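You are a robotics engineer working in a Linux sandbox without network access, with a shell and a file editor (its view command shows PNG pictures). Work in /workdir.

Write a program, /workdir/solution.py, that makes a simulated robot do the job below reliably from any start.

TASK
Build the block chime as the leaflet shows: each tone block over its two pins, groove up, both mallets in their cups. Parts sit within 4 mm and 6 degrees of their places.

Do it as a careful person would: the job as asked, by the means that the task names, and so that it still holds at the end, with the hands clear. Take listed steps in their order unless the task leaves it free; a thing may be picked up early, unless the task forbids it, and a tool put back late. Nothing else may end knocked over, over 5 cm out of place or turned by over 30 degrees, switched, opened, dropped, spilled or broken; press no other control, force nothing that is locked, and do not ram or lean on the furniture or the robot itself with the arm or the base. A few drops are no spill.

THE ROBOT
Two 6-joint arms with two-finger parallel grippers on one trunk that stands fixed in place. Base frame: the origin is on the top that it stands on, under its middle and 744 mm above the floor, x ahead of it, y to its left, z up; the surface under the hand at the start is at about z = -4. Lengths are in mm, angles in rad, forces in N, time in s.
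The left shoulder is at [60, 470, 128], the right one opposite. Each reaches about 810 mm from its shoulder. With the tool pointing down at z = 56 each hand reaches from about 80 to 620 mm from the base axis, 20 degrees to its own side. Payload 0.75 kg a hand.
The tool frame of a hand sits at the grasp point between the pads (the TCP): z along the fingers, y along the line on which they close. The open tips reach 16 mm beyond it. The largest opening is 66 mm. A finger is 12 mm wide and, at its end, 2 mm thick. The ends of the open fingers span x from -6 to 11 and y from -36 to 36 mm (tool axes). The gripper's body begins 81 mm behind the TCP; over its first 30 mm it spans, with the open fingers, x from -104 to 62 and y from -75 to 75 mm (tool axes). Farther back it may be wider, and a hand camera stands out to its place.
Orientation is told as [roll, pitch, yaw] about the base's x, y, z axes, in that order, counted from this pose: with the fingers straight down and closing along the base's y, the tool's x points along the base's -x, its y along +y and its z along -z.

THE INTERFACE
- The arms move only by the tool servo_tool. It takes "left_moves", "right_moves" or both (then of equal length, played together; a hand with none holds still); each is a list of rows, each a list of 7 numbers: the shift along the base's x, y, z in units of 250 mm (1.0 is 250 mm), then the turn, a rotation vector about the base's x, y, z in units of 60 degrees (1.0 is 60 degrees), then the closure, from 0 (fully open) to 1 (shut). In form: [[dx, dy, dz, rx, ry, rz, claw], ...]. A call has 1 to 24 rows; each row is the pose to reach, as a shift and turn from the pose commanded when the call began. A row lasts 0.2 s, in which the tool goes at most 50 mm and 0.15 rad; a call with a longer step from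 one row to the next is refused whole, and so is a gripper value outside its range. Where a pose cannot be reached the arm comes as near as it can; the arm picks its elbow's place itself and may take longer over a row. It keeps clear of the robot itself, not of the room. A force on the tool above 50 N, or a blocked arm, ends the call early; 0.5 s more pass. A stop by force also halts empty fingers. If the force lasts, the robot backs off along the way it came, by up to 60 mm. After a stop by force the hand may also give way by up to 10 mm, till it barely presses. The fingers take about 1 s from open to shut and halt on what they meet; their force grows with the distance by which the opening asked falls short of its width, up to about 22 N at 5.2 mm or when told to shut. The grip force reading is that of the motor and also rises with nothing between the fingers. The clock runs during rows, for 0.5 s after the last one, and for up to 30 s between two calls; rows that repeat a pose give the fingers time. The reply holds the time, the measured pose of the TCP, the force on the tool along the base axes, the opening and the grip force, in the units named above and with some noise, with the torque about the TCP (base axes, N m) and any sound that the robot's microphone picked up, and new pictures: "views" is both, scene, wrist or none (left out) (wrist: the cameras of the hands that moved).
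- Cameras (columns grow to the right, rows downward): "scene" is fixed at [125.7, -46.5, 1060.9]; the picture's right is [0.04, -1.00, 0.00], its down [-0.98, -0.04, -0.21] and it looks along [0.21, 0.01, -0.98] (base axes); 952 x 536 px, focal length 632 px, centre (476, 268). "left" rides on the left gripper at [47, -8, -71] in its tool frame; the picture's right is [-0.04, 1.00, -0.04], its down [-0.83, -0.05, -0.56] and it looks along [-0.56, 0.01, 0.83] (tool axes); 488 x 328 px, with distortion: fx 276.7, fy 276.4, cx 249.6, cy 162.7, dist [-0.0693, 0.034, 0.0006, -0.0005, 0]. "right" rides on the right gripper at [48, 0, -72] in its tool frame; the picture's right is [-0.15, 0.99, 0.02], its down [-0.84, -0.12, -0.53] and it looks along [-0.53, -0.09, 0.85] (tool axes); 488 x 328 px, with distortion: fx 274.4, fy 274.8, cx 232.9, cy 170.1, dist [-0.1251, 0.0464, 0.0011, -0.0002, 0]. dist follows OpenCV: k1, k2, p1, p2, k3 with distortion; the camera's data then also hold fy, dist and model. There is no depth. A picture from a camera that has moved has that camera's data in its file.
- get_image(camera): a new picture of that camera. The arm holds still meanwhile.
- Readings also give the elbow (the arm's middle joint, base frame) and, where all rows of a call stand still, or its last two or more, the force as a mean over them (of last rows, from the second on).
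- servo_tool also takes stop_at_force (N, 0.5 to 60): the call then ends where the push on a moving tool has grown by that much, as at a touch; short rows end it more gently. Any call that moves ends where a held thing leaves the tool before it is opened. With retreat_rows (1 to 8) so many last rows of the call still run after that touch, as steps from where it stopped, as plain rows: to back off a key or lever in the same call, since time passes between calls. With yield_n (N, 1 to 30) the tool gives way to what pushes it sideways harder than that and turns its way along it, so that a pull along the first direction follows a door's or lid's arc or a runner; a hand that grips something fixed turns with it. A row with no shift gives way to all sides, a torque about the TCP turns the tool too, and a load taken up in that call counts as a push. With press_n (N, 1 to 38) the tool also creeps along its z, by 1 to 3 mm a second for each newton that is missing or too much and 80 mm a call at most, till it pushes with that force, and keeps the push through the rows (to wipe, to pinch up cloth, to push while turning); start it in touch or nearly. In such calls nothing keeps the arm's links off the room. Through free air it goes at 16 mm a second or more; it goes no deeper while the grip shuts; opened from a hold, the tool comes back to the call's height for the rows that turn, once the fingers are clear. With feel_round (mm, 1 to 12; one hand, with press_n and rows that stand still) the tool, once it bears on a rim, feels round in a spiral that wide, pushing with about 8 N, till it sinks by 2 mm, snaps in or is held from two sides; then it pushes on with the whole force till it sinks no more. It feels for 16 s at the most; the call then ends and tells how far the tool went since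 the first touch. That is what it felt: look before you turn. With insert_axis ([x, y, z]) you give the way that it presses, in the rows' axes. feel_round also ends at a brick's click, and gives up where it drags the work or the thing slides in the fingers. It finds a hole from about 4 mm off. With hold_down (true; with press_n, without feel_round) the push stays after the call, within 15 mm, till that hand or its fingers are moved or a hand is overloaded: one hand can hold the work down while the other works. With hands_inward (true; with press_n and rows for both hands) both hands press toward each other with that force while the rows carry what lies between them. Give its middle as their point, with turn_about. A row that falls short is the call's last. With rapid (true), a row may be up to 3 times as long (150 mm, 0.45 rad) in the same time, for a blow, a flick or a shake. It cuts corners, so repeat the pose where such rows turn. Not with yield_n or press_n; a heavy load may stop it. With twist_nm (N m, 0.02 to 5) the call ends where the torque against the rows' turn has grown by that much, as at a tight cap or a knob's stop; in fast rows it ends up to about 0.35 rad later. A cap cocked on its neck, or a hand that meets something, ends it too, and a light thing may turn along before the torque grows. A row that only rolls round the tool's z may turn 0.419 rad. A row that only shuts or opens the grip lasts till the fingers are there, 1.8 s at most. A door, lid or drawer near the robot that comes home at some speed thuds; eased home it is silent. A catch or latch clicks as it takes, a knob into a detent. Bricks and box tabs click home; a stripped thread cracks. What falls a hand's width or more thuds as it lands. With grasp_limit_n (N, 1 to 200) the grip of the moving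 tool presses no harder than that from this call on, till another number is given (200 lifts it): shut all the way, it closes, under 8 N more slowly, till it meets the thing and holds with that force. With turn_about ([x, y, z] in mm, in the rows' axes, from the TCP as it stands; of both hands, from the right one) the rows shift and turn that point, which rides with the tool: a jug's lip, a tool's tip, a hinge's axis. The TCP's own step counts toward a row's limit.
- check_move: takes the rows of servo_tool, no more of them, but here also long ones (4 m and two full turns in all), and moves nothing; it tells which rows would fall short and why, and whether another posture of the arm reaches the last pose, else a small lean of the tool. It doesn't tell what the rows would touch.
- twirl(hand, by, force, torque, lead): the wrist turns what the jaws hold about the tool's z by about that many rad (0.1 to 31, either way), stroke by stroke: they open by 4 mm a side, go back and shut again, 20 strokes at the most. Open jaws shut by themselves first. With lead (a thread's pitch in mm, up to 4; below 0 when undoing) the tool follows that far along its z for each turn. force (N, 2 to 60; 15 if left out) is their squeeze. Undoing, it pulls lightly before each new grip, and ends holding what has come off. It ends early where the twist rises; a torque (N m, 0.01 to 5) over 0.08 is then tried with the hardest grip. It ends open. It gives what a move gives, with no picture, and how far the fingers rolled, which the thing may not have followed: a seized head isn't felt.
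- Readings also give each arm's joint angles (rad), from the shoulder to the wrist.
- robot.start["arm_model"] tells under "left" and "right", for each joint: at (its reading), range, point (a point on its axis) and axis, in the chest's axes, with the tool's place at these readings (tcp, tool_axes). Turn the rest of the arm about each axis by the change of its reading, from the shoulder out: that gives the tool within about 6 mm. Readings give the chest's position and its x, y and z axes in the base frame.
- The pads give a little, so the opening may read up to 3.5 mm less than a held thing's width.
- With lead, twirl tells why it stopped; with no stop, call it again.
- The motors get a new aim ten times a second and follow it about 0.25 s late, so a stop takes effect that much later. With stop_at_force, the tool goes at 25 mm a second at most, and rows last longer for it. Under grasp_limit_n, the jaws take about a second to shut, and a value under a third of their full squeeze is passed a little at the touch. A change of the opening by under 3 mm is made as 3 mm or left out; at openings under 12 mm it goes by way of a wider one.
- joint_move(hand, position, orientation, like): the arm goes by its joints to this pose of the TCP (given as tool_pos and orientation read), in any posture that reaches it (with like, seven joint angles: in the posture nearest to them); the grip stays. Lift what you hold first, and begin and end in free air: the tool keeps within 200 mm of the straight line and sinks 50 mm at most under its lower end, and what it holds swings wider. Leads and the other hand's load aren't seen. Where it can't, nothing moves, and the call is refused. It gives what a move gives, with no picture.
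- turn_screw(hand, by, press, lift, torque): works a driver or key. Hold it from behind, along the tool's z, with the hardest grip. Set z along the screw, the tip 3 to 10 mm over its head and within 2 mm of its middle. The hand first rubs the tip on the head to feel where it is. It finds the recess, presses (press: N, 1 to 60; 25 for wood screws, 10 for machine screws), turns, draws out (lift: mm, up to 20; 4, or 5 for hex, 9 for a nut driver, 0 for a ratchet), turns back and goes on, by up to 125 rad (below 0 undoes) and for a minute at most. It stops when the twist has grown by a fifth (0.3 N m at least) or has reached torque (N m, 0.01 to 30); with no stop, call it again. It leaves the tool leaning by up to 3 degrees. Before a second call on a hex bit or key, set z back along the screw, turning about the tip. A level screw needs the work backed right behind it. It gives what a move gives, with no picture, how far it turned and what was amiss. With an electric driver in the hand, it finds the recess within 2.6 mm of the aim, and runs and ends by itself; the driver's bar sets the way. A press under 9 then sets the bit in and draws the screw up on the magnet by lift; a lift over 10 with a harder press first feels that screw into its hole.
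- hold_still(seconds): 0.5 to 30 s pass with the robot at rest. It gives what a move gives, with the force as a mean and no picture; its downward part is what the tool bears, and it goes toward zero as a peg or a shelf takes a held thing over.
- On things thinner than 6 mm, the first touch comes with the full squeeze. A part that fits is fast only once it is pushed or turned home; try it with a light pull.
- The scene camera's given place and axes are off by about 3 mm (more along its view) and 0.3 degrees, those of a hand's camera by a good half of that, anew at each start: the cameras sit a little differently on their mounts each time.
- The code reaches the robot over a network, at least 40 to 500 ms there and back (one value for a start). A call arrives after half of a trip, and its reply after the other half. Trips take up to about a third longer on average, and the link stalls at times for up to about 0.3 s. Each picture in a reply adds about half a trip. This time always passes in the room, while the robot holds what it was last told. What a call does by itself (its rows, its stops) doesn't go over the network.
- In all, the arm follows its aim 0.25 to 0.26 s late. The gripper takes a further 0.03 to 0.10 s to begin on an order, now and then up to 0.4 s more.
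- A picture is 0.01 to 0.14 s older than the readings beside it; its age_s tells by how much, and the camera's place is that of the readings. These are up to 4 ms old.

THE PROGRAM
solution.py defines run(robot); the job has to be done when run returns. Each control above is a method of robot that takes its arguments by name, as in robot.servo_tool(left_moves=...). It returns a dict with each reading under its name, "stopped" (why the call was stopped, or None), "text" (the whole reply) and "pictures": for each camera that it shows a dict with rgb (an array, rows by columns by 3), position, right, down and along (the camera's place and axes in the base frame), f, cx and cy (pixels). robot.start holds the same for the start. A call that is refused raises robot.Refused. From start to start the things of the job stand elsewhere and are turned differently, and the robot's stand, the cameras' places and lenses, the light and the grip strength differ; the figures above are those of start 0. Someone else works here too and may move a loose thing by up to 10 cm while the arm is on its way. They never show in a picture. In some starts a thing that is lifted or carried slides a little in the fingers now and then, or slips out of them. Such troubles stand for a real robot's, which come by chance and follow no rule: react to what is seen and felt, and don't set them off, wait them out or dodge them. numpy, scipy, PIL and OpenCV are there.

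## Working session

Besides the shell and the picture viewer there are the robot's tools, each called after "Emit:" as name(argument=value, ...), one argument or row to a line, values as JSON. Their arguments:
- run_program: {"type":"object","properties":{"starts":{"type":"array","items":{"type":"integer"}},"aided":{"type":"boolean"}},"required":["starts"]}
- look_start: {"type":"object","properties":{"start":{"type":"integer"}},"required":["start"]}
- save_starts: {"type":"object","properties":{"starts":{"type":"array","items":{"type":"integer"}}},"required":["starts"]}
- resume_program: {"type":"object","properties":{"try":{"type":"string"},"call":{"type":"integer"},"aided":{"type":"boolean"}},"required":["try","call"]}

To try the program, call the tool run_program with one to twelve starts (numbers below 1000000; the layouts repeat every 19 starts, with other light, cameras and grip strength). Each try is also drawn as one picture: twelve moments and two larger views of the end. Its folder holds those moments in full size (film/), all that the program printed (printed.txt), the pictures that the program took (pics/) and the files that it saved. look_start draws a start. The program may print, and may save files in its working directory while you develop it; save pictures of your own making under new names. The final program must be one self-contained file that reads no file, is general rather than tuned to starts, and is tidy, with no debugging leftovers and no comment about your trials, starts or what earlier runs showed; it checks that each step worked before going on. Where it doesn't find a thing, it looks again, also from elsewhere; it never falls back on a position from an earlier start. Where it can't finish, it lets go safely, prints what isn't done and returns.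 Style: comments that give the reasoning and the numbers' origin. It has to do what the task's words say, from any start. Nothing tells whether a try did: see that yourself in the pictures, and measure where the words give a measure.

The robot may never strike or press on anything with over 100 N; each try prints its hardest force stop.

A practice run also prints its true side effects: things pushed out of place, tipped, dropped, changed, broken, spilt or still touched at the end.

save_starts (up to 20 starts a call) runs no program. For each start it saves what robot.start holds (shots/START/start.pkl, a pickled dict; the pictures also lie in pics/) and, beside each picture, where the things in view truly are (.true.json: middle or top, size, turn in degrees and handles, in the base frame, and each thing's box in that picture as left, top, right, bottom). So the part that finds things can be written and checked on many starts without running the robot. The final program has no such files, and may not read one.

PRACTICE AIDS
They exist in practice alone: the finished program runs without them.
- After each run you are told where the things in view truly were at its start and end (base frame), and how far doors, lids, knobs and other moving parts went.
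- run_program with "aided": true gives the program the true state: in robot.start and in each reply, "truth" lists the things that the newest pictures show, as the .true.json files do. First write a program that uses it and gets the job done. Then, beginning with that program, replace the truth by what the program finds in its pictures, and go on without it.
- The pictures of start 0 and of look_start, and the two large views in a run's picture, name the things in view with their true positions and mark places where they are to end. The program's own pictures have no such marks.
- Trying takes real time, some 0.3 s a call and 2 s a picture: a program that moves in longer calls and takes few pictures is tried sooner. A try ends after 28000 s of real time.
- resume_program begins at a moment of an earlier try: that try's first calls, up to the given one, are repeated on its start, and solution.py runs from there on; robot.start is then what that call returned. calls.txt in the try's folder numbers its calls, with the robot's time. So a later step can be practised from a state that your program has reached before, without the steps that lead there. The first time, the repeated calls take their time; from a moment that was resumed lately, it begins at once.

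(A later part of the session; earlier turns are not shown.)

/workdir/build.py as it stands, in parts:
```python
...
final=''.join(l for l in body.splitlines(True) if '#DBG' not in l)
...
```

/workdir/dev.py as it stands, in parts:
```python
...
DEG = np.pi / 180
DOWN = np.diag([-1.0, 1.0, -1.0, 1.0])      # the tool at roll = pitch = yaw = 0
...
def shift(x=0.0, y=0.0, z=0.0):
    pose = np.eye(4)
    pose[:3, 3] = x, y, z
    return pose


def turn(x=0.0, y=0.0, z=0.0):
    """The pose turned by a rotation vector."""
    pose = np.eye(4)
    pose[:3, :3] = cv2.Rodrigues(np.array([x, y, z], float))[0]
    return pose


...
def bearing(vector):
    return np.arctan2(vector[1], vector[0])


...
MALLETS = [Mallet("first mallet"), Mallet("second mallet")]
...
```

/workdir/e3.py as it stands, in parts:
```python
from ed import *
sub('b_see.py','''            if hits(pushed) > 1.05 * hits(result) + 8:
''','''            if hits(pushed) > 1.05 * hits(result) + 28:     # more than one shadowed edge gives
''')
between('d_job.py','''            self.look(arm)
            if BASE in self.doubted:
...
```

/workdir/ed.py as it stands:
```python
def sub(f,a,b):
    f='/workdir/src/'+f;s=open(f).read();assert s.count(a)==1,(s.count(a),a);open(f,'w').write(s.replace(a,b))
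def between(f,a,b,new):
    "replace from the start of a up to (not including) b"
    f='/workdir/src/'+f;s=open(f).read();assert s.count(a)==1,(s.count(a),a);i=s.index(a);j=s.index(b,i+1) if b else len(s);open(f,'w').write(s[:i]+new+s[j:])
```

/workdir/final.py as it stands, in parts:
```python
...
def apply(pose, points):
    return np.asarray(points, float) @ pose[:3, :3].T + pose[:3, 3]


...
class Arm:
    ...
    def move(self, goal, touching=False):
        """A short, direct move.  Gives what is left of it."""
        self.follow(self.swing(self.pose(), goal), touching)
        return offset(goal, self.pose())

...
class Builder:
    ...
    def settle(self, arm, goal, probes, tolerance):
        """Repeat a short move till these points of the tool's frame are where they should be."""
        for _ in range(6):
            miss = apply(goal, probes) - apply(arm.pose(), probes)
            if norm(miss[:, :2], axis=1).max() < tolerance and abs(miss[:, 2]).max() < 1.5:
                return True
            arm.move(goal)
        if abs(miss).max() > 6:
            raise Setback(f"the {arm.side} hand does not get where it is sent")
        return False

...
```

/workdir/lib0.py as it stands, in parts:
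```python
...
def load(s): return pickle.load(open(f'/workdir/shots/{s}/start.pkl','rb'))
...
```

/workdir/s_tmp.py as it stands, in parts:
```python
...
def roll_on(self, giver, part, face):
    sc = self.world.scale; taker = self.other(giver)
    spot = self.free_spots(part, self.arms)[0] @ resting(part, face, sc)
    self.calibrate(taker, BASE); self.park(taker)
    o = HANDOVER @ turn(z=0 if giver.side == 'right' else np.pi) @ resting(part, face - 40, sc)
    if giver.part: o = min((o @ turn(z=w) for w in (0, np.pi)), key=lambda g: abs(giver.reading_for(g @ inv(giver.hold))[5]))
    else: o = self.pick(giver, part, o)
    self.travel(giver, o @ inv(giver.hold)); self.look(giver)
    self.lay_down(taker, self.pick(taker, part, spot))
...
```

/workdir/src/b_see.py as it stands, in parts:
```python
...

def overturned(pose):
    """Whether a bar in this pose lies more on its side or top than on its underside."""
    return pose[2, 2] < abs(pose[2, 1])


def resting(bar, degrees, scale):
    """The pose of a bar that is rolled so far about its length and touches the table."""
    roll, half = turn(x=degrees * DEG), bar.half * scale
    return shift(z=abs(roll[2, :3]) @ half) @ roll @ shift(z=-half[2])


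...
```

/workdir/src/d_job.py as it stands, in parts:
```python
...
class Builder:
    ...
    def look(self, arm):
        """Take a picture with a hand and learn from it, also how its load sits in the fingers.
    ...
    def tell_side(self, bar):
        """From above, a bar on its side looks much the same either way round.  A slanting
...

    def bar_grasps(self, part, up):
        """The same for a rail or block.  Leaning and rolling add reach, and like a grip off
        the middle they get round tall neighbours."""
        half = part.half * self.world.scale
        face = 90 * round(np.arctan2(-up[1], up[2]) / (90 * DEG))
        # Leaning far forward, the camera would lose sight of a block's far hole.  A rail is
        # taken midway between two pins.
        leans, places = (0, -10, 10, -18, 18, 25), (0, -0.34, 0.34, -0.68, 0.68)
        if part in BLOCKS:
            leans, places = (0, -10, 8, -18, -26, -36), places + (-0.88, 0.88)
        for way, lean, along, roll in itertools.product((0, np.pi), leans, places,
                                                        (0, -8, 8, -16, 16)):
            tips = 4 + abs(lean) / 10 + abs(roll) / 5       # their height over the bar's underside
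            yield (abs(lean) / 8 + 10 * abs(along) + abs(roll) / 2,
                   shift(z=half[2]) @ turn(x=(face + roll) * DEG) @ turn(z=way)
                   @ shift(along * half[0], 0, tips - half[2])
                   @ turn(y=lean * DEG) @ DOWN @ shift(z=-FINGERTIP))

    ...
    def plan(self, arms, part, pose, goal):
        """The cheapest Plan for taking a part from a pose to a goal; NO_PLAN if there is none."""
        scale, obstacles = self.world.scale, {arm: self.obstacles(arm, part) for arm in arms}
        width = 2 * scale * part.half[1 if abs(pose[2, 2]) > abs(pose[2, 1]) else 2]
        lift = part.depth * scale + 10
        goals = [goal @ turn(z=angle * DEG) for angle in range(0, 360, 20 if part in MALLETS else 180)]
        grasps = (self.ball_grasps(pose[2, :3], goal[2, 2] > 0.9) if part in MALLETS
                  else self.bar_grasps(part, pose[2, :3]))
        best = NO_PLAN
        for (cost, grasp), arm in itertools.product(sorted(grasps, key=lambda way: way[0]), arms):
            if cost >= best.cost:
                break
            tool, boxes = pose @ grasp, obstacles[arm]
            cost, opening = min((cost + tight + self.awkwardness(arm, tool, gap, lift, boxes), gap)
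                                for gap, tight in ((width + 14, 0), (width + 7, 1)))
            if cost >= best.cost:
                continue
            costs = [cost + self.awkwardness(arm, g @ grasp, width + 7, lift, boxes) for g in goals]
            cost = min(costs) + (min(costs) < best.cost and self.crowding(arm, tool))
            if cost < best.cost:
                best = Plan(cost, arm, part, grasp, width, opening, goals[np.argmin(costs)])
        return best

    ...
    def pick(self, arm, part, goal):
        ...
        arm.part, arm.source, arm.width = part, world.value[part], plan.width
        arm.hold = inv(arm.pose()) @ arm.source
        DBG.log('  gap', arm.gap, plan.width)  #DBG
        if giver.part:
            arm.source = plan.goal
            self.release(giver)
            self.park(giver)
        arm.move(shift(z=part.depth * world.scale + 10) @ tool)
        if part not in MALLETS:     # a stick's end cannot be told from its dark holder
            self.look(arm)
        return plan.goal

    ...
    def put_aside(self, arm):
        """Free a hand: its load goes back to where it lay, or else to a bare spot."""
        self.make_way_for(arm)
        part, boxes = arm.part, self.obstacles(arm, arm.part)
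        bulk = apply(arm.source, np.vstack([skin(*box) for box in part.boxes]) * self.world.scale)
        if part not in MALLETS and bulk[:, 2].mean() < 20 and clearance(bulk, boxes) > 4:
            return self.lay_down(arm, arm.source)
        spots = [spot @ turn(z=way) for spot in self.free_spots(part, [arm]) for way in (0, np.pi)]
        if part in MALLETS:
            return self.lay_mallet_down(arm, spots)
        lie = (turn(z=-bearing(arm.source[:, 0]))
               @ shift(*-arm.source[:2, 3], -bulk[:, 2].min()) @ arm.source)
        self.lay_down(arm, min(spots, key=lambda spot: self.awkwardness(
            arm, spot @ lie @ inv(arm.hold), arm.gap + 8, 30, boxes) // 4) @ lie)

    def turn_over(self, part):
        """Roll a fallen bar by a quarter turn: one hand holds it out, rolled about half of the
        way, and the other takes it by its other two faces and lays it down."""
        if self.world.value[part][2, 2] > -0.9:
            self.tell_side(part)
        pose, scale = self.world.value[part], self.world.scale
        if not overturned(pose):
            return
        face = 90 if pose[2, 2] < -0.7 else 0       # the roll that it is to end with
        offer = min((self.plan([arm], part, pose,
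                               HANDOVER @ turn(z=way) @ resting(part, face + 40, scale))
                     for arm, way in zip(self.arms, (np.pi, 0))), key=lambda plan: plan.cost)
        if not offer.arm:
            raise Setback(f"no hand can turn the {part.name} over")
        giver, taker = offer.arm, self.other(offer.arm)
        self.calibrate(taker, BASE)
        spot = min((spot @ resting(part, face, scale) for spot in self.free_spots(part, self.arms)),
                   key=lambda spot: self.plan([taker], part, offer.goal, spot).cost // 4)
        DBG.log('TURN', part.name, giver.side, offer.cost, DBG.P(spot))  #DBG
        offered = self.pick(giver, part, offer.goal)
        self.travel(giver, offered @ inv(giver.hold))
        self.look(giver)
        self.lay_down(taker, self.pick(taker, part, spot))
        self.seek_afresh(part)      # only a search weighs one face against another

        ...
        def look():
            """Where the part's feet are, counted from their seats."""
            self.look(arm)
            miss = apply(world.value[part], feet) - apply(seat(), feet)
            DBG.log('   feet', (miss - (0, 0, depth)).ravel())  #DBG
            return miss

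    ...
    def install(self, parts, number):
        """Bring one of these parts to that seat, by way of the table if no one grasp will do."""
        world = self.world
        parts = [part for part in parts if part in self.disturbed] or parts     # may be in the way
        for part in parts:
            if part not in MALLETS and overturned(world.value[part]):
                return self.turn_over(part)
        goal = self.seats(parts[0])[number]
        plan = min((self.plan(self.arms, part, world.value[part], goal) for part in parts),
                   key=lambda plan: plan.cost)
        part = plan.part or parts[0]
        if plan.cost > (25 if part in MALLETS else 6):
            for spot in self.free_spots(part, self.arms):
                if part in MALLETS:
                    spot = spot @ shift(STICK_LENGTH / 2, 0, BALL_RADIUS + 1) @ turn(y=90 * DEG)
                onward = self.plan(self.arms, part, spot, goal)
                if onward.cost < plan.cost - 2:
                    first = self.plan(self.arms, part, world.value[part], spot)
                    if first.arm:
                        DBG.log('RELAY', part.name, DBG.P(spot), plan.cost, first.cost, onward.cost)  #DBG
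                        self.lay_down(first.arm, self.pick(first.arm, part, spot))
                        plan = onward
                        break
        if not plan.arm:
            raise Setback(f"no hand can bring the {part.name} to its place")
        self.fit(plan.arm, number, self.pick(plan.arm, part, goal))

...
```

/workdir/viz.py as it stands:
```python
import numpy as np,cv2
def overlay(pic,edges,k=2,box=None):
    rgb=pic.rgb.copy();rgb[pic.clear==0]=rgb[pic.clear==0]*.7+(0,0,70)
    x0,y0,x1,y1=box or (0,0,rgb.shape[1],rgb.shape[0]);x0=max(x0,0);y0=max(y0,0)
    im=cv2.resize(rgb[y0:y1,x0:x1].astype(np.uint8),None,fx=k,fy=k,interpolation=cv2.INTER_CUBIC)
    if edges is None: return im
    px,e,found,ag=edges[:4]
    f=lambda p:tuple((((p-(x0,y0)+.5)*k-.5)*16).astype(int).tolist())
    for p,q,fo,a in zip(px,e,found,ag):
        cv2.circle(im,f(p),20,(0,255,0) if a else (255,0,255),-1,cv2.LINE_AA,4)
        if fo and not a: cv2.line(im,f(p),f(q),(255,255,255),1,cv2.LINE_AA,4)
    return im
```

```bash
cd /workdir && W=170 ./lg 025:9 1008 1075 'cand|travel' | head -60
```

```text
[1011] look right bas:20/20 1ra:91/112 gre:42/42 blu:96/96 pur:88/113![0.33, 1.0] 2ra:31/61[0.62] red:66/67 ora:60/80
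[1015] RELAY yellow block (220.0,-20.0,0.0 y90.0 t0.0) 18.39 20.41 0.19
[1015] PICK yellow block right (376.7,-147.8,56.0 y9.6 t42.6) cost 20.41 grasp (0.0,3.8,22.7 y0.0 t16.0) open 34.96
[1019] look right bas:74/78 1ra:48/49 gre:61/61 2ra:98/101 red:81/82 ora:75/79 yel:99/99
[1022] look right bas:51/55 1ra:33/33 gre:71/72 2ra:21/21 red:31/31 ora:17/49! yel:69/69
[1023] move (380.1,-169.3,93.4 y9.6 t26.8) left [ 0.27 -0.37 0.22 0.06 0.17 -0.11] F [1. 0.2 2.5]
[1024] move T (379.1,-163.5,81.8 y9.6 t26.8) left [-0.4 0.45 -1.2 -0.17 0.07 -0. ] F [ 1.1 -0.7 4.9]
[1025] move T (378.6,-160.4,75.6 y9.6 t26.8) left [-2.21 1.53 -6.75 -0.62 0.29 0.39] F [-2. -3.9 13.6]
[1025] SETBACK a finger met something beside the yellow block
[1027] move (380.7,-160.3,134.5 y9.0 t27.9) left [ 0.34 -1.63 0.66 -0.32 -0.15 -0.07] F [ 0.1 -0.4 -3.8]
[1031] look right bas:17/19 1ra:72/74 gre:1/1 blu:118/118 pur:47/72![0.24] 2ra:12/14 red:89/91 ora:66/76![0.14, 1.0] yel:83/100![0.08, 1.0]
[1039] look right bas:20/20 1ra:89/91 gre:45/45 blu:92/92 pur:90/113![0.33, 0.91] 2ra:32/40[0.58] red:58/65[0.65] ora:58/58 yel:101/101
[1043] RELAY yellow block (220.0,-20.0,0.0 y90.0 t0.0) 20.79 22.09 0.19
[1043] PICK yellow block right (377.5,-146.9,56.0 y9.8 t44.0) cost 22.09 grasp (26.5,3.8,22.7 y0.0 t16.0) open 34.96
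[1047] look right bas:66/72 1ra:66/68 gre:76/76 2ra:91/91 red:66/67 ora:77/77 yel:89/89
[1050] look right bas:36/38 1ra:62/62 gre:97/97 pur:5/5 red:24/24 ora:40/40 yel:56/56
[1051] move (407.2,-164.8,93.3 y9.8 t28.1) left [-0.55 -0.68 0.5 -0.1 0.15 0.08] F [ 0.7 -0.4 2.4]
[1052] move T (406.2,-158.7,81.8 y9.8 t28.1) left [ 0.02 0.71 -1.38 -0.25 0.24 0.07] F [ 0.1 -0.8 4. ]
[1053] move T (405.6,-155.5,75.6 y9.8 t28.1) left [-1.63 1.54 -6.76 -0.4 0.1 0.47] F [-7.7 -6.5 11. ]
[1053] SETBACK a finger met something beside the yellow block
[1055] move (407.2,-155.3,134.6 y9.3 t28.9) left [-0.28 -0.15 -0.33 -0.02 0.12 -0.07] F [ 3.2 2.1 -2.9]
[1060] RELAY yellow block (220.0,-20.0,0.0 y90.0 t0.0) 20.01 21.67 0.19
[1060] PICK yellow block right (377.4,-147.1,56.6 y9.8 t44.1) cost 21.67 grasp (-26.5,3.8,22.7 y0.0 t16.0) open 34.96
[1064] look right bas:91/106 1ra:53/53 gre:42/42 2ra:90/92 red:77/77 ora:81/81 yel:99/100
[1067] look right bas:59/68[0.6, 0.92] 1ra:5/5 gre:56/56 2ra:83/84 red:23/30[0.62] ora:54/57 yel:83/86
[1068] move (355.1,-174.0,93.3 y9.8 t28.2) left [ 2.29 1.25 0.68 0.31 -0.02 0.08] F [-3.7 -2.4 0.7]
[1069] move (355.1,-174.0,93.3 y9.8 t28.2) left [ 1.29 0.44 -0.02 0.22 0.2 -0.03] F [-5.4 -1.9 -0.5]
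[1070] move (355.1,-174.0,93.3 y9.8 t28.2) left [-0.39 -1.07 -0.13 -0.01 -0.19 -0.15] F [-4.6 -3.2 -1.2]
[1071] move T (354.0,-167.9,81.9 y9.8 t28.2) left [-2.01 -0.19 -1.81 -0.31 0.11 0.13] F [0.4 0.5 2.6]
[1072] move T (353.5,-164.7,75.7 y9.8 t28.2) left [-2.75 0.44 -6.38 -0.85 0.2 0.52] F [-0.7 -3.8 13.1]
[1072] SETBACK a finger met something beside the yellow block
[1074] move (355.8,-162.6,134.5 y9.1 t29.6) left [-1.28 -2.02 1.68 -0.19 -0.25 -0.18] F [ 0. 0.1 -3.2]
```

```bash
cd /workdir && export OMP_NUM_THREADS=1 && python - <<'E'
from ed import *
sub('b_see.py','''def overturned(pose):
    """Whether a bar in this pose lies more on its side or top than on its underside."""
    return pose[2, 2] < abs(pose[2, 1])
''','''def roll_of(pose):
    """By how many degrees a bar in this pose is rolled about its length."""
    return np.arctan2(pose[2, 1], pose[2, 2]) / DEG
''')
sub('d_job.py','''    def bar_grasps(self, part, up):
        """The same for a rail or block.  Leaning and rolling add reach, and like a grip off
        the middle they get round tall neighbours."""
        half = part.half * self.world.scale
        face = 90 * round(np.arctan2(-up[1], up[2]) / (90 * DEG))
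''','''    def bar_grasps(self, part, face):
        """The same for a rail or block, from the face that is on top at that roll.  Leaning
        and rolling add reach, and like a grip off the middle they get round tall neighbours."""
        half = part.half * self.world.scale
''')
sub('d_job.py','turn(x=(face + roll) * DEG)','turn(x=(roll - face) * DEG)')
sub('d_job.py','''        width = 2 * scale * part.half[1 if abs(pose[2, 2]) > abs(pose[2, 1]) else 2]
        lift = part.depth * scale + 10
''','''        face = np.copysign(90 * round(roll_of(goal) / 90), roll_of(pose))
        width, lift = 2 * scale * part.half[2 if face % 180 else 1], part.depth * scale + 10
''')
sub('d_job.py','else self.bar_grasps(part, pose[2, :3]))','else self.bar_grasps(part, face))')
sub('d_job.py','''        lie = (turn(z=-bearing(arm.source[:, 0]))
               @ shift(*-arm.source[:2, 3], -bulk[:, 2].min()) @ arm.source)
''','''        lie = resting(part, 90 * round(roll_of(DOWN @ arm.hold) / 90), self.world.scale)
''')
sub('d_job.py','''        if self.world.value[part][2, 2] > -0.9:
            self.tell_side(part)
        pose, scale = self.world.value[part], self.world.scale
        if not overturned(pose):
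            return
        face = 90 if pose[2, 2] < -0.7 else 0       # the roll that it is to end with
''','''        pose, scale = self.world.value[part], self.world.scale
        face = 90 if abs(roll_of(pose)) > 135 else 0        # the roll that it is to end with
''')
sub('d_job.py','resting(part, face + 40, scale)','resting(part, face + 46, scale)')
sub('d_job.py','''            if part not in MALLETS and overturned(world.value[part]):
                return self.turn_over(part)
''','''            if part not in MALLETS and 25 < abs(roll_of(world.value[part])) < 155:
                self.tell_side(part)
''')
sub('d_job.py','''        part = plan.part or parts[0]
''','''        part = plan.part or parts[0]
        if plan.cost > 15 and part not in MALLETS and abs(roll_of(world.value[part])) > 25:
            return self.turn_over(part)
''')
E
sed -i 's/resting(part, face - 40, sc)/resting(part, face - 46, sc)/' s_drop.py
(echo "DROPS = {6: 'over'}"; cat s_drop.py) > s_tmp.py; python build.py resume 024:9 1008 s_tmp.py
```

```text
(no output)
```

Emit:
resume_program(
  try="024_start9",
  call=1008,
  aided=true,
)

```text
start 9: the program ran to its end; ended at 2300 s after 249 calls; force stops 0; side effects: none; picture: runs/026_start9/film.png
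truly, at the start (base frame, mm): chime base middle [378.0, -102.0, 22.0], turned 100.0 degrees; pinned rail middle [173.0, 4.0, 22.0], turned 89.0 degrees; pinned rail middle [106.0, -196.0, 22.0], turned 104.0 degrees; red grooved tone block middle [392.0, -312.0, 8.0], turned 2.0 degrees; orange grooved tone block middle [388.0, 163.0, 8.0], turned 5.0 degrees; yellow grooved tone block middle [349.0, -488.0, 8.0], turned -22.0 degrees; green grooved tone block middle [417.0, 118.0, 8.0], turned -171.0 degrees; blue grooved tone block middle [462.0, -387.0, 8.0], turned -170.0 degrees; purple grooved tone block middle [563.0, 219.0, 8.0], turned -7.0 degrees; mallet middle [267.0, -316.0, 77.0], turned -85.0 degrees; mallet middle [273.0, -385.0, 77.0], turned -85.0 degrees; slim dark foil packet middle [229.0, 320.0, 9.0], turned 5.0 degrees; slim copper foil packet middle [398.0, 335.0, 9.0], turned 5.0 degrees; leaflet middle [635.0, -65.0, 135.0], turned -86.0 degrees; slim silver foil packet middle [222.0, 399.0, 9.0], turned 5.0 degrees; slim copper foil packet middle [391.0, 414.0, 9.0], turned 5.0 degrees
truly, at the end (base frame, mm): chime base middle [378.0, -102.0, 22.0], turned 100.0 degrees; pinned rail middle [439.0, -108.0, 39.0], turned 107.0 degrees; pinned rail middle [323.0, -127.0, 39.0], turned 92.0 degrees; red grooved tone block middle [398.0, -224.0, 48.0], turned -171.0 degrees; orange grooved tone block middle [391.0, -183.0, 48.0], turned -171.0 degrees; yellow grooved tone block middle [140.0, 180.0, 12.0], turned -1.0 degrees; green grooved tone block middle [417.0, 118.0, 8.0], turned -171.0 degrees; blue grooved tone block middle [462.0, -387.0, 8.0], turned -170.0 degrees; purple grooved tone block middle [563.0, 219.0, 8.0],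 turned -7.0 degrees; mallet middle [267.0, -316.0, 77.0], turned -85.0 degrees; mallet middle [273.0, -385.0, 77.0], turned -85.0 degrees; short divider middle [286.0, -629.0, 19.0], turned -85.0 degrees; short divider middle [321.0, -626.0, 19.0], turned -85.0 degrees; short divider middle [356.0, -623.0, 19.0], turned -85.0 degrees; press base middle [361.0, 587.0, 97.0], turned -85.0 degrees; slim copper foil packet middle [391.0, 414.0, 9.0], turned 5.0 degrees
Not done: yellow block, green block, blue block, purple block, first mallet, second mallet.  Last trouble: the yellow block is not seen in the fingers.
[1257] END calls 1257 pics 47 real s 396.63 cpu 58.43
```

```bash
cd /workdir && W=160 ./lg 026:9 1012 1125 'cand|travel|move' | head -50
```

```text
[1014] look right bas:108/116 1ra:54/60![0.23, 1.0] gre:37/37 pur:16/16 2ra:53/57![0.38, 1.0] red:103/103 ora:70/70 yel:95/95
[1014] side (376.5,-148.1,56.7 y9.7 t42.3) 94/94
[1014] side (378.6,-160.8,70.9 y-170.3 t137.7) 57/57
[1018] TURN yellow block left 1.91 (220.0,-20.0,0.0 y90.0 t0.0)
[1018] PICK yellow block left (376.5,-148.1,56.7 y9.7 t42.3) cost 1.91 grasp (0.0,10.4,9.6 y0.0 t90.0) open 33.14
[1022] look left bas:42/49 1ra:63/68 blu:87/87 2ra:85/94 red:100/100 ora:19/60! yel:44/44
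[1025] look left 1ra:21/24 blu:109/110 2ra:17/17 red:39/40 ora:7/27! yel:24/29
[1034] gap 17.30 19.14
[1036] in hand? 4/16!
[1036] in hand: 5/8
[1036] SETBACK the yellow block is not seen in the fingers
[1043] look yel:21/21 hold (0.6,8.9,-10.5 y0.1 t88.2) d [-0.2 0.03 0.72 1.7 -0.05 -0.04]
[1053] look left bas:23/23 gre:28/28 yel:99/99
[1056] look left bas:8/8 gre:41/41 yel:46/46
[1063] look right bas:17/17 1ra:92/96 gre:2/2 blu:120/120 pur:48/73![0.24] 2ra:39/41 red:91/91 ora:94/94
[1066] look right bas:41/43 gre:88/88 pur:31/31 yel:123/130
[1066] side (139.0,189.6,12.9 y0.0 t90.0) 125/130
[1066] side (139.0,170.5,12.9 y-180.0 t90.0) 92/92
[1071] TURN yellow block left 0.41 (220.0,-20.0,0.0 y90.0 t0.0)
[1071] PICK yellow block left (139.0,189.6,12.9 y0.0 t90.0) cost 0.41 grasp (0.0,10.4,9.6 y0.0 t90.0) open 33.14
[1075] look left bas:24/24 gre:42/42 yel:68/68
[1078] look left yel:49/49
[1082] gap 17.30 19.14
[1084] look yel:21/21 hold (0.7,8.9,-10.4 y0.2 t88.7) d [-0.26 0.03 0.48 1.18 -0.18 0.07]
[1087] in hand? 6/18!
[1087] in hand: 6/14!
[1087] SETBACK the yellow block is not seen in the fingers
[1092] look yel:21/21 hold (0.9,8.9,-10.3 y0.2 t88.6) d [-0.2 0. -0.06 0.14 -0.03 0.01]
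[1102] look left bas:25/25 gre:19/19 yel:99/99
[1105] look left bas:10/10 gre:40/40 yel:46/46
[1113] look right bas:41/43 gre:88/88 pur:37/37 yel:125/130
[1113] side (138.0,190.5,13.1 y0.0 t90.1) 124/130
[1113] side (138.1,171.4,13.0 y-180.0 t89.9) 92/92
[1118] TURN yellow block left 0.41 (220.0,-20.0,0.0 y90.0 t0.0)
[1118] PICK yellow block left (138.0,190.5,13.1 y0.0 t90.1) cost 0.41 grasp (0.0,10.4,9.6 y0.0 t90.0) open 33.14
[1122] look left bas:23/23 gre:44/44 yel:68/68
[1125] look left yel:49/49
```

```bash
cd /workdir && export OMP_NUM_THREADS=1 && K=1.05 python replay.py 026:9 1036 1084 1087; grep -h "look .*hold.* t8\|look .*hold.* t9" runs/024_start*/log.txt | cut -c1-120 | head
```

```text
[160]   look bas:7/14 1ra:36/39 hold (0.1,-9.2,-12.5 y180.0 t90.1) d [ 0.2  -0.    0.04  0.1  -0.15  0.05]
[164]   look bas:24/24 ora:64/64 gre:18/18 pur:16/16 1ra:25/28 hold (0.6,-9.1,-13.7 y179.9 t90.4) d [-0.5   0.17  1.22  
[269]   look red:80/81 hold (0.9,0.0,-20.8 y180.0 t9.9) d [-0.2  -1.19  0.79 -0.11 -0.05 -0.29]
[292]   look bas:133/141 2ra:30/31 red:50/56[1.0, 0.62] ora:24/24 gre:56/56 blu:24/24 1ra:151/158 hold (52.3,9.1,-39.4 y
[295]   look bas:4/4 2ra:31/41 red:50/50 ora:72/72 1ra:11/12 hold (51.9,9.2,-38.6 y-179.4 t90.1) d [ 0.46  0.09 -0.84  0
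[342]   look bas:2/2 ora:64/64 red:21/21 hold (0.7,8.0,-11.3 y0.1 t89.4) d [-0.16  0.01  0.08  0.91 -0.5   0.04]
[345]   look bas:56/63[0.6, 0.73] yel:15/17 blu:95/97 1ma:11/14 2ma:12/12 1ra:99/100 red:15/19 hold (0.7,8.1,-12.3 y0.1 
[480]   look bas:4/4 ora:45/46 yel:9/9 1ma:15/28 2ma:21/28 1ra:6/6 red:16/16 hold (51.4,-8.9,-29.3 y-180.0 t90.1) d [-0.
[483]   look ora:46/46 hold (51.2,-8.9,-29.0 y-179.9 t89.9) d [ 0.17 -0.05 -0.31 -0.15  0.17  0.02]
[522]   look bas:3/8! ora:36/36 hold (-0.2,8.5,-10.0 y-0.5 t90.4) d [ 1.18 -0.14 -1.35 -0.48  0.34  0.36]
```

View /workdir/v/m1.png

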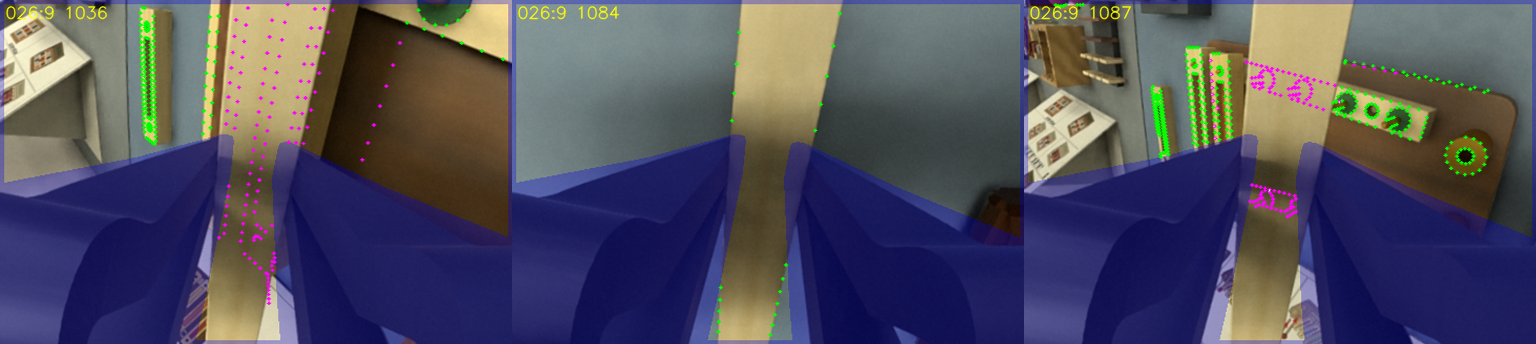

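```bash
cd /workdir && export OMP_NUM_THREADS=1 && python - <<'E'
from ed import *
sub('d_job.py','''        if part not in MALLETS:     # a stick's end cannot be told from its dark holder
            self.look(arm)
''','''        # A stick's end cannot be told from its dark holder, and a bar's side has no marks.
        if part not in MALLETS and abs(roll_of(goal)) < 45:
            self.look(arm)
''')
sub('d_job.py','''        self.look(giver)
''','''        with suppress(Setback):     # the other hand will see for itself how it is held
            self.look(giver)
''')
E
sed -i 's/self.travel(giver, o @ inv(giver.hold)); self.look(giver)/self.travel(giver, o @ inv(giver.hold))\n    with suppress(Setback): self.look(giver)/' s_drop.py
(echo "DROPS = {6: 'over'}"; cat s_drop.py) > s_tmp.py; python build.py resume 024:9 1008 s_tmp.py
```

```text
(no output)
```

Emit:
resume_program(
  try="024_start9",
  call=1008,
  aided=true,
)

```text
start 9: the program ran to its end; ended at 2637 s after 485 calls; force stops 0; side effects: none; picture: runs/027_start9/film.png
truly, at the start (base frame, mm): chime base middle [378.0, -102.0, 22.0], turned 100.0 degrees; pinned rail middle [173.0, 4.0, 22.0], turned 89.0 degrees; pinned rail middle [106.0, -196.0, 22.0], turned 104.0 degrees; red grooved tone block middle [392.0, -312.0, 8.0], turned 2.0 degrees; orange grooved tone block middle [388.0, 163.0, 8.0], turned 5.0 degrees; yellow grooved tone block middle [349.0, -488.0, 8.0], turned -22.0 degrees; green grooved tone block middle [417.0, 118.0, 8.0], turned -171.0 degrees; blue grooved tone block middle [462.0, -387.0, 8.0], turned -170.0 degrees; purple grooved tone block middle [563.0, 219.0, 8.0], turned -7.0 degrees; mallet middle [267.0, -316.0, 77.0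], turned -85.0 degrees; mallet middle [273.0, -385.0, 77.0], turned -85.0 degrees; slim dark foil packet middle [229.0, 320.0, 9.0], turned 5.0 degrees; slim copper foil packet middle [398.0, 335.0, 9.0], turned 5.0 degrees; leaflet middle [635.0, -65.0, 135.0], turned -86.0 degrees; slim silver foil packet middle [222.0, 399.0, 9.0], turned 5.0 degrees; slim copper foil packet middle [391.0, 414.0, 9.0], turned 5.0 degrees
truly, at the end (base frame, mm): chime base middle [378.0, -102.0, 22.0], turned 100.0 degrees; pinned rail middle [438.0, -107.0, 39.0], turned 107.0 degrees; pinned rail middle [321.0, -127.0, 39.0], turned 93.0 degrees; red grooved tone block middle [397.0, -223.0, 48.0], turned -170.0 degrees; orange grooved tone block middle [390.0, -182.0, 48.0], turned -170.0 degrees; yellow grooved tone block middle [384.0, -138.0, 48.0], turned -170.0 degrees; green grooved tone block middle [376.0, -97.0, 48.0], turned 10.0 degrees; blue grooved tone block middle [368.0, -55.0, 48.0], turned -170.0 degrees; purple grooved tone block middle [361.0, -11.0, 48.0], turned 10.0 degrees; mallet middle [323.0, 30.0, 89.0], turned -6.0 degrees; mallet middle [384.0, 41.0, 89.0], turned -67.0 degrees; short divider middle [286.0, -629.0, 19.0], turned -85.0 degrees; short divider middle [321.0, -626.0, 19.0], turned -85.0 degrees; short divider middle [356.0, -623.0, 19.0], turned -85.0 degrees; long divider middle [392.0, -620.0, 19.0], turned -85.0 degrees; press base middle [361.0, 587.0, 97.0], turned -85.0 degrees
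The chime is built.
[1493] END calls 1493 pics 98 real s 697.66 cpu 85.56
```

```bash
cd /workdir && grep -E "SETBACK|TURN|RELAY|PLACED|SABOT|MISSED|PICK" runs/027_start9/log.txt | cut -c1-150; grep -n "pur:.*!\[0.33" runs/024_start9/log.txt | head -3 | cut -c1-200; grep "cand purple" runs/024_start9/log.txt | grep -v '!' | head -5; grep "PICK purple" runs/027_start9/log.txt
```

```text
[1018] TURN yellow block left 1.91 (220.0,-20.0,0.0 y90.0 t0.0)
[1018] PICK yellow block left (376.5,-148.1,56.7 y9.7 t42.3) cost 1.91 grasp (0.0,10.4,9.6 y0.0 t90.0) open 33.14
[1035] PICK yellow block right (301.6,7.7,199.7 y0.4 t45.2) cost 9.42 grasp (35.9,-0.0,20.5 y180.0 t36.0) open 41.96
[1079] PICK yellow block right (219.9,-18.1,-0.1 y90.2 t0.0) cost 0.20 grasp (0.0,0.0,20.0 y0.0 t0.0) open 41.96
[1120] PLACED yellow block (380.7,-137.9,40.8 y9.8 t0.4) [-0.4  -0.04  0.81 -0.35 -0.33  0.44] True
[1124] RELAY green block (220.0,0.0,0.0 y90.0 t0.0) 15.65 0.25 0.21
[1124] PICK green block left (412.6,118.3,0.1 y9.1 t0.2) cost 0.25 grasp (0.0,0.0,20.0 y0.0 t0.0) open 41.96
[1158] PICK green block right (219.4,-0.1,0.1 y-90.0 t0.3) cost 0.21 grasp (0.0,0.0,20.0 y180.0 t0.0) open 41.96
[1196] PLACED green block (372.6,-96.1,40.3 y-170.1 t0.2) [-1.01 -1.06  0.39 -1.04 -0.85  0.12] True
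[1196] PICK blue block right (460.2,-386.6,0.9 y10.2 t0.1) cost 0.16 grasp (0.0,0.0,20.0 y0.0 t0.0) open 41.96
[1208] SABOTAGE blue block over
[1214] SETBACK dropped on purpose blue block
[1230] TURN blue block right 0.57 (220.0,0.0,0.0 y90.0 t0.0)
[1230] PICK blue block right (380.3,-27.7,47.0 y37.7 t85.7) cost 0.57 grasp (0.0,10.4,9.6 y0.0 t90.0) open 33.14
[1246] PICK blue block left (302.3,-4.9,191.5 y-178.9 t45.5) cost 10.55 grasp (52.6,-0.0,21.0 y180.0 t26.0) open 41.96
[1290] PICK blue block right (220.7,-1.8,-0.1 y89.9 t0.0) cost 0.22 grasp (0.0,0.0,20.0 y0.0 t0.0) open 41.96
[1324] PLACED blue block (364.2,-54.7,39.9 y10.0 t0.2) [-1.15 -1.71  0.07 -1.17 -1.58  0.18] True
[1327] PICK purple block left (557.6,221.3,0.3 y173.2 t0.1) cost 1.59 grasp (2.8,-0.0,20.8 y180.0 t10.0) open 41.96
[1352] SETBACK the left hand does not get where it is sent
[1370] PICK purple block left (557.5,222.3,-0.2 y173.4 t0.1) cost 1.59 grasp (2.8,-0.0,20.8 y180.0 t10.0) open 41.96
[1411] PLACED purple block (356.8,-10.4,40.2 y-169.8 t0.0) [-0.69  0.35  0.62 -0.63  0.03  0.61] True
[1414] PICK first mallet right (272.2,-387.4,141.4 y0.6 t0.0) cost 4.00 grasp (-0.1,-4.3,6.5 y-26.0 t31.0) open 37.66
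[1451] PLACED first mallet (379.6,41.5,150.1 y20.0 t0.3) [-1.84 -2.55 -1.8 ] True
[1451] PICK second mallet right (266.1,-317.1,140.9 y0.6 t0.0) cost 2.17 grasp (-0.4,2.3,5.5 y57.9 t17.0) open 37.66
[1483] PLACED second mallet (318.0,31.5,150.3 y80.0 t0.5) [ 1.45 -0.4  -1.35] True
1057:[1008]   look right bas:20/20 1ra:88/112 gre:45/45 blu:93/93 pur:91/113![0.33, 1.0] 2ra:36/65 red:66/68 ora:46/77 s 1.0755 [ 0.45 -0.15 -0.11 -0.33  0.46 -0.2 ]
1134:[1022]   look right bas:19/19 1ra:90/95 gre:35/35 blu:112/112 pur:89/111![0.33, 1.0] 2ra:27/38[0.68] red:72/73 ora:71/72 yel:51/91[0.78, 0.56] s 1.0755 [ 0.45 -0.15 -0.11 -0.32  0.45 -0.21]
1139:[1028]   look right bas:19/19 1ra:88/94 gre:33/33 blu:112/112 pur:89/111![0.33, 1.0] 2ra:27/38[0.68] red:74/74 ora:72/72 yel:49/90[0.78, 0.56] s 1.0755 [ 0.45 -0.14 -0.11 -0.32  0.45 -0.2 ]
[112]    cand purple block 0.66 (470.4,-385.0,0.0 y9.8 t0.0) s 1.066 101/101
[112]    cand purple block 0.58 (423.3,-309.5,0.0 y1.9 t0.0) s 1.066 76/76
[112]    cand purple block 0.55 (569.0,216.0,-0.0 y172.6 t0.0) s 1.066 113/118
[1327] PICK purple block left (557.6,221.3,0.3 y173.2 t0.1) cost 1.59 grasp (2.8,-0.0,20.8 y180.0 t10.0) open 41.96
[1370] PICK purple block left (557.5,222.3,-0.2 y173.4 t0.1) cost 1.59 grasp (2.8,-0.0,20.8 y180.0 t10.0) open 41.96
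```

```bash
cd /workdir && W=175 ./lg 027:9 1338 1353 'cand' | head -30;  W=175 ./lg 027:9 1384 1405 'cand' | head -30
```

```text
[1338] gap 27.00 27.96
[1339] move (554.8,221.6,54.2 y-6.8 t10.0) left [ 0.35 -1.29 0.99 -0.1 -0.05 -0.35] F [ 0.1 -0.5 -4.5]
[1340] look pur:87/98 hold (0.9,-0.1,-19.2 y-180.0 t9.7) d [ 0.02 0.81 0.94 -0.01 -0.19 -0.03]
[1341] travel left (305.7,-19.8,136.8 y9.9 t9.7) room 4.91 ends 25.80 30.00 3 136.79
[1343] look bas:30/30 gre:54/55 pur:88/97 2ra:1/4! yel:25/25 blu:44/44 hold (0.4,-0.0,-21.4 y-179.1 t11.0) d [ 0.42 0.08 2.11 -0.03 1.26 -0.88]
[1343] feet [-48.48 -7.64 50.29 -48.44 -7.85 50.38]
[1344] travel left (353.2,-11.5,97.8 y9.1 t11.0) room 1.84 ends 30.00 13.84 1 97.84
[1346] look bas:39/39 1ra:1/1 gre:32/32 pur:87/98 blu:42/42 hold (0.5,-0.0,-21.4 y-179.1 t11.0) d [-0.04 0.01 0.03 -0.01 -0.03 0. ]
[1346] feet [ 4.75 2.65 14.76 4.95 1.53 14.37]
[1347] move (353.2,-11.5,86.9 y9.1 t11.0) left [ 0.19 1.59 -3.38 0.11 0.2 0.18] F [ 5.8 -12.4 -0.2]
[1348] move (353.2,-11.5,86.9 y9.1 t11.0) left [-1.16 -0.31 -1.69 0.19 0.1 -0. ] F [ 6.8 -13.2 0.1]
[1349] move (353.2,-11.5,86.9 y9.1 t11.0) left [ 0.48 -3.05 2.64 -0.47 -0. 0.1 ] F [ 2.9 -4.8 7.8]
[1350] move (353.2,-11.5,86.9 y9.1 t11.0) left [-0.24 -0.7 3.88 -0.43 -0.29 -0.1 ] F [-4.6 10.3 -2.2]
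[1351] move (353.2,-11.5,86.9 y9.1 t11.0) left [-1.05 2.28 -5.76 1.02 0.49 0.09] F [ 6.8 -13.5 -0.2]
[1352] move (353.2,-11.5,86.9 y9.1 t11.0) left [ 2.07 -0.89 4.22 -0.79 -0.47 0.1 ] F [-2.9 8.3 0.3]
[1352] SETBACK the left hand does not get where it is sent
[1384] move (554.7,222.6,53.6 y-6.6 t10.2) left [-1.01 0.9 -3.42 0.16 0.06 0.01] F [ 0.7 -0.3 -4.9]
[1385] look pur:87/99 hold (0.4,-0.2,-21.5 y180.0 t9.8) d [ 0.03 0.76 0.12 0.08 -0.07 0.44]
[1386] travel left (305.7,-20.1,139.1 y10.0 t9.8) room 4.36 ends 24.93 30.00 3 139.08
[1388] look bas:30/30 gre:43/43 pur:86/97 2ra:1/3! yel:28/28 blu:46/46 hold (0.4,-0.1,-21.4 y-179.9 t9.8) d [-0.04 0.02 -0.04 0.01 -0.01 -0.19]
[1388] feet [-46.91 -9.69 53.06 -47.01 -8.95 51.21]
[1389] travel left (353.7,-11.4,98.0 y9.8 t9.8) room 1.84 ends 30.00 13.84 1 98.04
[1391] look bas:37/38 1ra:0/2! gre:29/29 pur:88/99[1.0, 0.53] blu:43/44 hold (0.4,-0.1,-21.5 y-179.9 t9.8) d [-0.04 0.02 0.04 -0.04 0.01 0.02]
[1391] feet [ 1.56 3.83 14.31 1.66 3.29 14.24]
[1392] move (353.6,-11.5,87.1 y9.8 t9.8) left [ 1.21 0.03 1.89 -0.18 0.14 0.16] F [ 1.8 -2.7 1.4]
[1393] move (353.6,-11.5,87.1 y9.8 t9.8) left [ 0.73 0.25 -0.11 -0.18 0.14 0.18] F [-6.5 9.8 -1. ]
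[1394] move (353.6,-11.5,87.1 y9.8 t9.8) left [ 0.06 -0.33 1.43 -0.13 -0.14 -0.06] F [ 1.4 -2.4 1.3]
[1395] move (353.6,-11.5,87.1 y9.8 t9.8) left [-1.17 0.87 -4.04 0.48 0.26 -0.02] F [ 4.7 -8.2 -2.4]
[1396] move (353.6,-11.5,87.1 y9.8 t9.8) left [-0.44 -0.53 3.03 -0.17 -0.15 0.04] F [-4.5 8.4 0.5]
[1397] move (353.6,-11.5,87.1 y9.8 t9.8) left [-0.26 0.37 -2.29 0.23 0.1 0.03] F [ 1.6 -1.9 -3.6]
[1398] look bas:36/36 gre:23/23 pur:87/99[1.0, 0.65] 2ra:1/1 blu:39/39 hold (0.4,-0.1,-21.5 y-179.9 t9.8) d [ 0. -0. 0.03 0.01 -0.01 0.02]
[1398] feet [ 0.23 -0.57 5.44 0.22 -0.56 5.27]
[1399] probe F [ 1. -1.7 2.3]
[1400] look bas:34/34 gre:10/10 pur:85/98[1.0, 0.65] 2ra:2/2 blu:36/37 hold (0.4,-0.1,-21.5 y-179.9 t9.8) d [ 0.01 0. -0.03 -0.03 0.02 -0. ]
[1400] feet [-0.62 0.81 -4.39 -0.61 0.78 -4.24]
[1401] move T (353.5,-11.7,72.1 y9.8 t9.8) left [ 0.35 -0.29 -1.68 -0.04 -0.11 -0.02] F [ 0.8 -1. 2.2]
[1402] move T (353.5,-11.7,68.7 y9.8 t9.8) left [ 0.13 0.1 -2.33 -0.04 -0.11 -0.04] F [ 0.5 -0.4 1.9]
[1403] move T (353.5,-11.7,60.7 y9.8 t9.8) left [ 0.67 -0.17 -1.24 -0.06 -0.09 -0.22] F [ 0.5 -0.1 2.2]
```

```bash
cd /workdir && export OMP_NUM_THREADS=1 && python - <<'E'
import pickle,numpy as np
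np.set_printoptions(precision=1,suppress=True,linewidth=200)
s,c,m,sn=pickle.load(open('runs/027_start9/rec.pkl','rb'))
for side,t,start,at,_,h,rd,n,cmd,play in m:
    if 1344<=n<=1352 or 1389<=n<=1397:
        print(n,'want',((at-start)*1e3)[:3],'got',((rd-start)*1e3)[:3],'cmd-at',((cmd-at)*1e3)[:3],'play',(play*1e3)[:3],'elbow %.2f'%rd[2], c[n-1][2]['left_joint angles'][:4])
E
```

```text
1345 want [88.5 44.3 40.4] got [95.7 48.9 30.8] cmd-at [ 2.9 19.5  4.6] play [ 2.9 17.7  4.6] elbow 0.63 [1.107, 0.775, 0.0, 0.822]
1347 want [-7.5 -1.7 41.2] got [-9.9  0.3 26.7] cmd-at [ -2.9 -19.5   4.6] play [ 2.9 17.7  4.6] elbow 0.65 [1.115, 0.773, 0.0, 0.85]
1348 want [ 2.4 -2.  14.5] got [ 4.5 -5.  14.5] cmd-at [  2.6 -19.7   4.6] play [ 2.6 17.9  4.6] elbow 0.67 [1.11, 0.77, 0.0, 0.864]
1349 want [-2.1  3.  -0. ] got [-1.6 -4.  21.8] cmd-at [-2.4 19.7  4.6] play [ 2.4 17.9  4.6] elbow 0.69 [1.112, 0.768, 0.0, 0.881]
1350 want [ -0.5   7.  -21.8] got [  0.8  15.2 -24.5] cmd-at [-2.5 20.5 -4.6] play [ 2.5 18.6  4.6] elbow 0.67 [1.112, 0.782, 0.0, 0.859]
1351 want [-1.3 -8.3  2.7] got [ -1.3 -17.4   1.1] cmd-at [ -2.5 -20.5   4.3] play [ 2.5 18.6  4.3] elbow 0.67 [1.114, 0.764, 0.0, 0.86]
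1352 want [-0.   9.1  1.6] got [-2.2 17.7 -0.7] cmd-at [-2.5 19.5  4.5] play [ 2.5 17.7  4.5] elbow 0.67 [1.115, 0.78, 0.0, 0.86]
1390 want [94.9 39.3 52.1] got [99.1 34.8 61. ] cmd-at [ 2.3 18.9  3.2] play [ 2.3 17.   3.2] elbow 0.62 [1.101, 0.78, 0.0, 0.812]
1392 want [-4.3  6.1 26. ] got [-7.5  5.  34.6] cmd-at [-2.3 18.9  3.2] play [ 2.3 17.   3.2] elbow 0.65 [1.108, 0.784, 0.0, 0.846]
1393 want [ 3.2  1.1 -8.6] got [ 0.6  1.6 -9.6] cmd-at [ 2.  18.9 -3.2] play [ 2.  17.   3.2] elbow 0.64 [1.108, 0.785, 0.0, 0.836]
1394 want [ 2.6 -0.5  1. ] got [3.2 1.6 1.5] cmd-at [ 2.2 18.9  3.1] play [ 2.2 17.   3.1] elbow 0.64 [1.105, 0.785, 0.0, 0.841]
1395 want [-0.6 -2.2 -0.6] got [ 0.5 -6.2 -6.2] cmd-at [  2.2 -18.9   3. ] play [ 2.2 17.   3. ] elbow 0.64 [1.105, 0.778, 0.0, 0.836]
1396 want [-1.1  4.1  5.6] got [0.4 7.6 9. ] cmd-at [-2.2 18.4  3. ] play [ 2.2 16.6  3. ] elbow 0.65 [1.105, 0.789, 0.0, 0.84]
1397 want [-1.5 -3.5 -3.4] got [-1.3 -6.4 -5.6] cmd-at [ -2.4 -18.   -3. ] play [ 2.4 16.3  3. ] elbow 0.64 [1.107, 0.782, 0.0, 0.836]
```

```bash
cd /workdir && export OMP_NUM_THREADS=1 && python - <<'E'
from ed import *
sub('d_job.py','''        for _ in range(6):
            miss = apply(goal, probes) - apply(arm.pose(), probes)
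''','''        closest = np.inf
        for _ in range(6):
            miss = apply(goal, probes) - apply(arm.pose(), probes)
''')
sub('d_job.py','''            arm.move(goal)
        if abs(miss).max() > 6:
''','''            closest = min(closest, abs(miss).max())
            arm.move(goal)
        if closest > 6:
''')
E
python build.py dev; awk 'length>100{print FILENAME": "FNR": "length": "$0}' final.py; python - <<'E'
import ast,re
s=open('/workdir/final.py').read();t=ast.parse(s)
names={}
for n in ast.walk(t):
    if isinstance(n,(ast.FunctionDef,ast.ClassDef)): names[n.name]=1
    if isinstance(n,ast.Name) and isinstance(n.ctx,ast.Store): names[n.id]=1
    if isinstance(n,ast.Attribute) and isinstance(n.ctx,ast.Store): names[n.attr]=1
    if isinstance(n,ast.arg): names[n.arg]=1
print('once:',[k for k in names if len(re.findall(r'\b'+k+r'\b',s))<2])
for f in ast.walk(t):
    if isinstance(f,ast.FunctionDef):
        st={n.id for n in ast.walk(f) if isinstance(n,ast.Name) and isinstance(n.ctx,ast.Store)}|{a.arg for a in f.args.args}
        ld={n.id for n in ast.walk(f) if isinstance(n,ast.Name) and isinstance(n.ctx,ast.Load)}
        u=st-ld-{'_','self'}
        if u: print(f.name,u)
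print(len(s.splitlines()))
E
```

```text
final.py: 482: 101:         found += [(scores[i], shift(*feet[i]) @ sheet, width) for i in np.flatnonzero(scores > 0.22)]
final.py: 615: 102:         owner, local, along, points, pixels, normals = np.split(np.vstack(found), [1, 4, 5, 8, 10], 1)
final.py: 884: 101:                          np.arccos(np.clip(rest[2, 2], -1, 1)), np.arctan2(rest[2, 1], -rest[2, 0])])
final.py: 1006: 101:         return self.allows([self.drawn_in(pose) for pose in self.swing(self.pose(), above)] + [goal])
final.py: 1099: 101:         return [spanning(*[next((pin for pin in pins if norm(pin - end) < 5), end) for end in ends])]
final.py: 1163: 104:                        - min([12] + [room - 1 + 0.05 * norm(pose[:2, 3] - at[:2]) for at, room in ends])
final.py: 1464: 103:         goals = [goal @ turn(z=angle * DEG) for angle in range(0, 360, 20 if part in MALLETS else 180)]
final.py: 1501: 101:                               + max(0, 220 - norm((x, y))) / 5 - clearance(points, boxes, 20), pose))
once: []
find_leaflets {'score'}
1828
```

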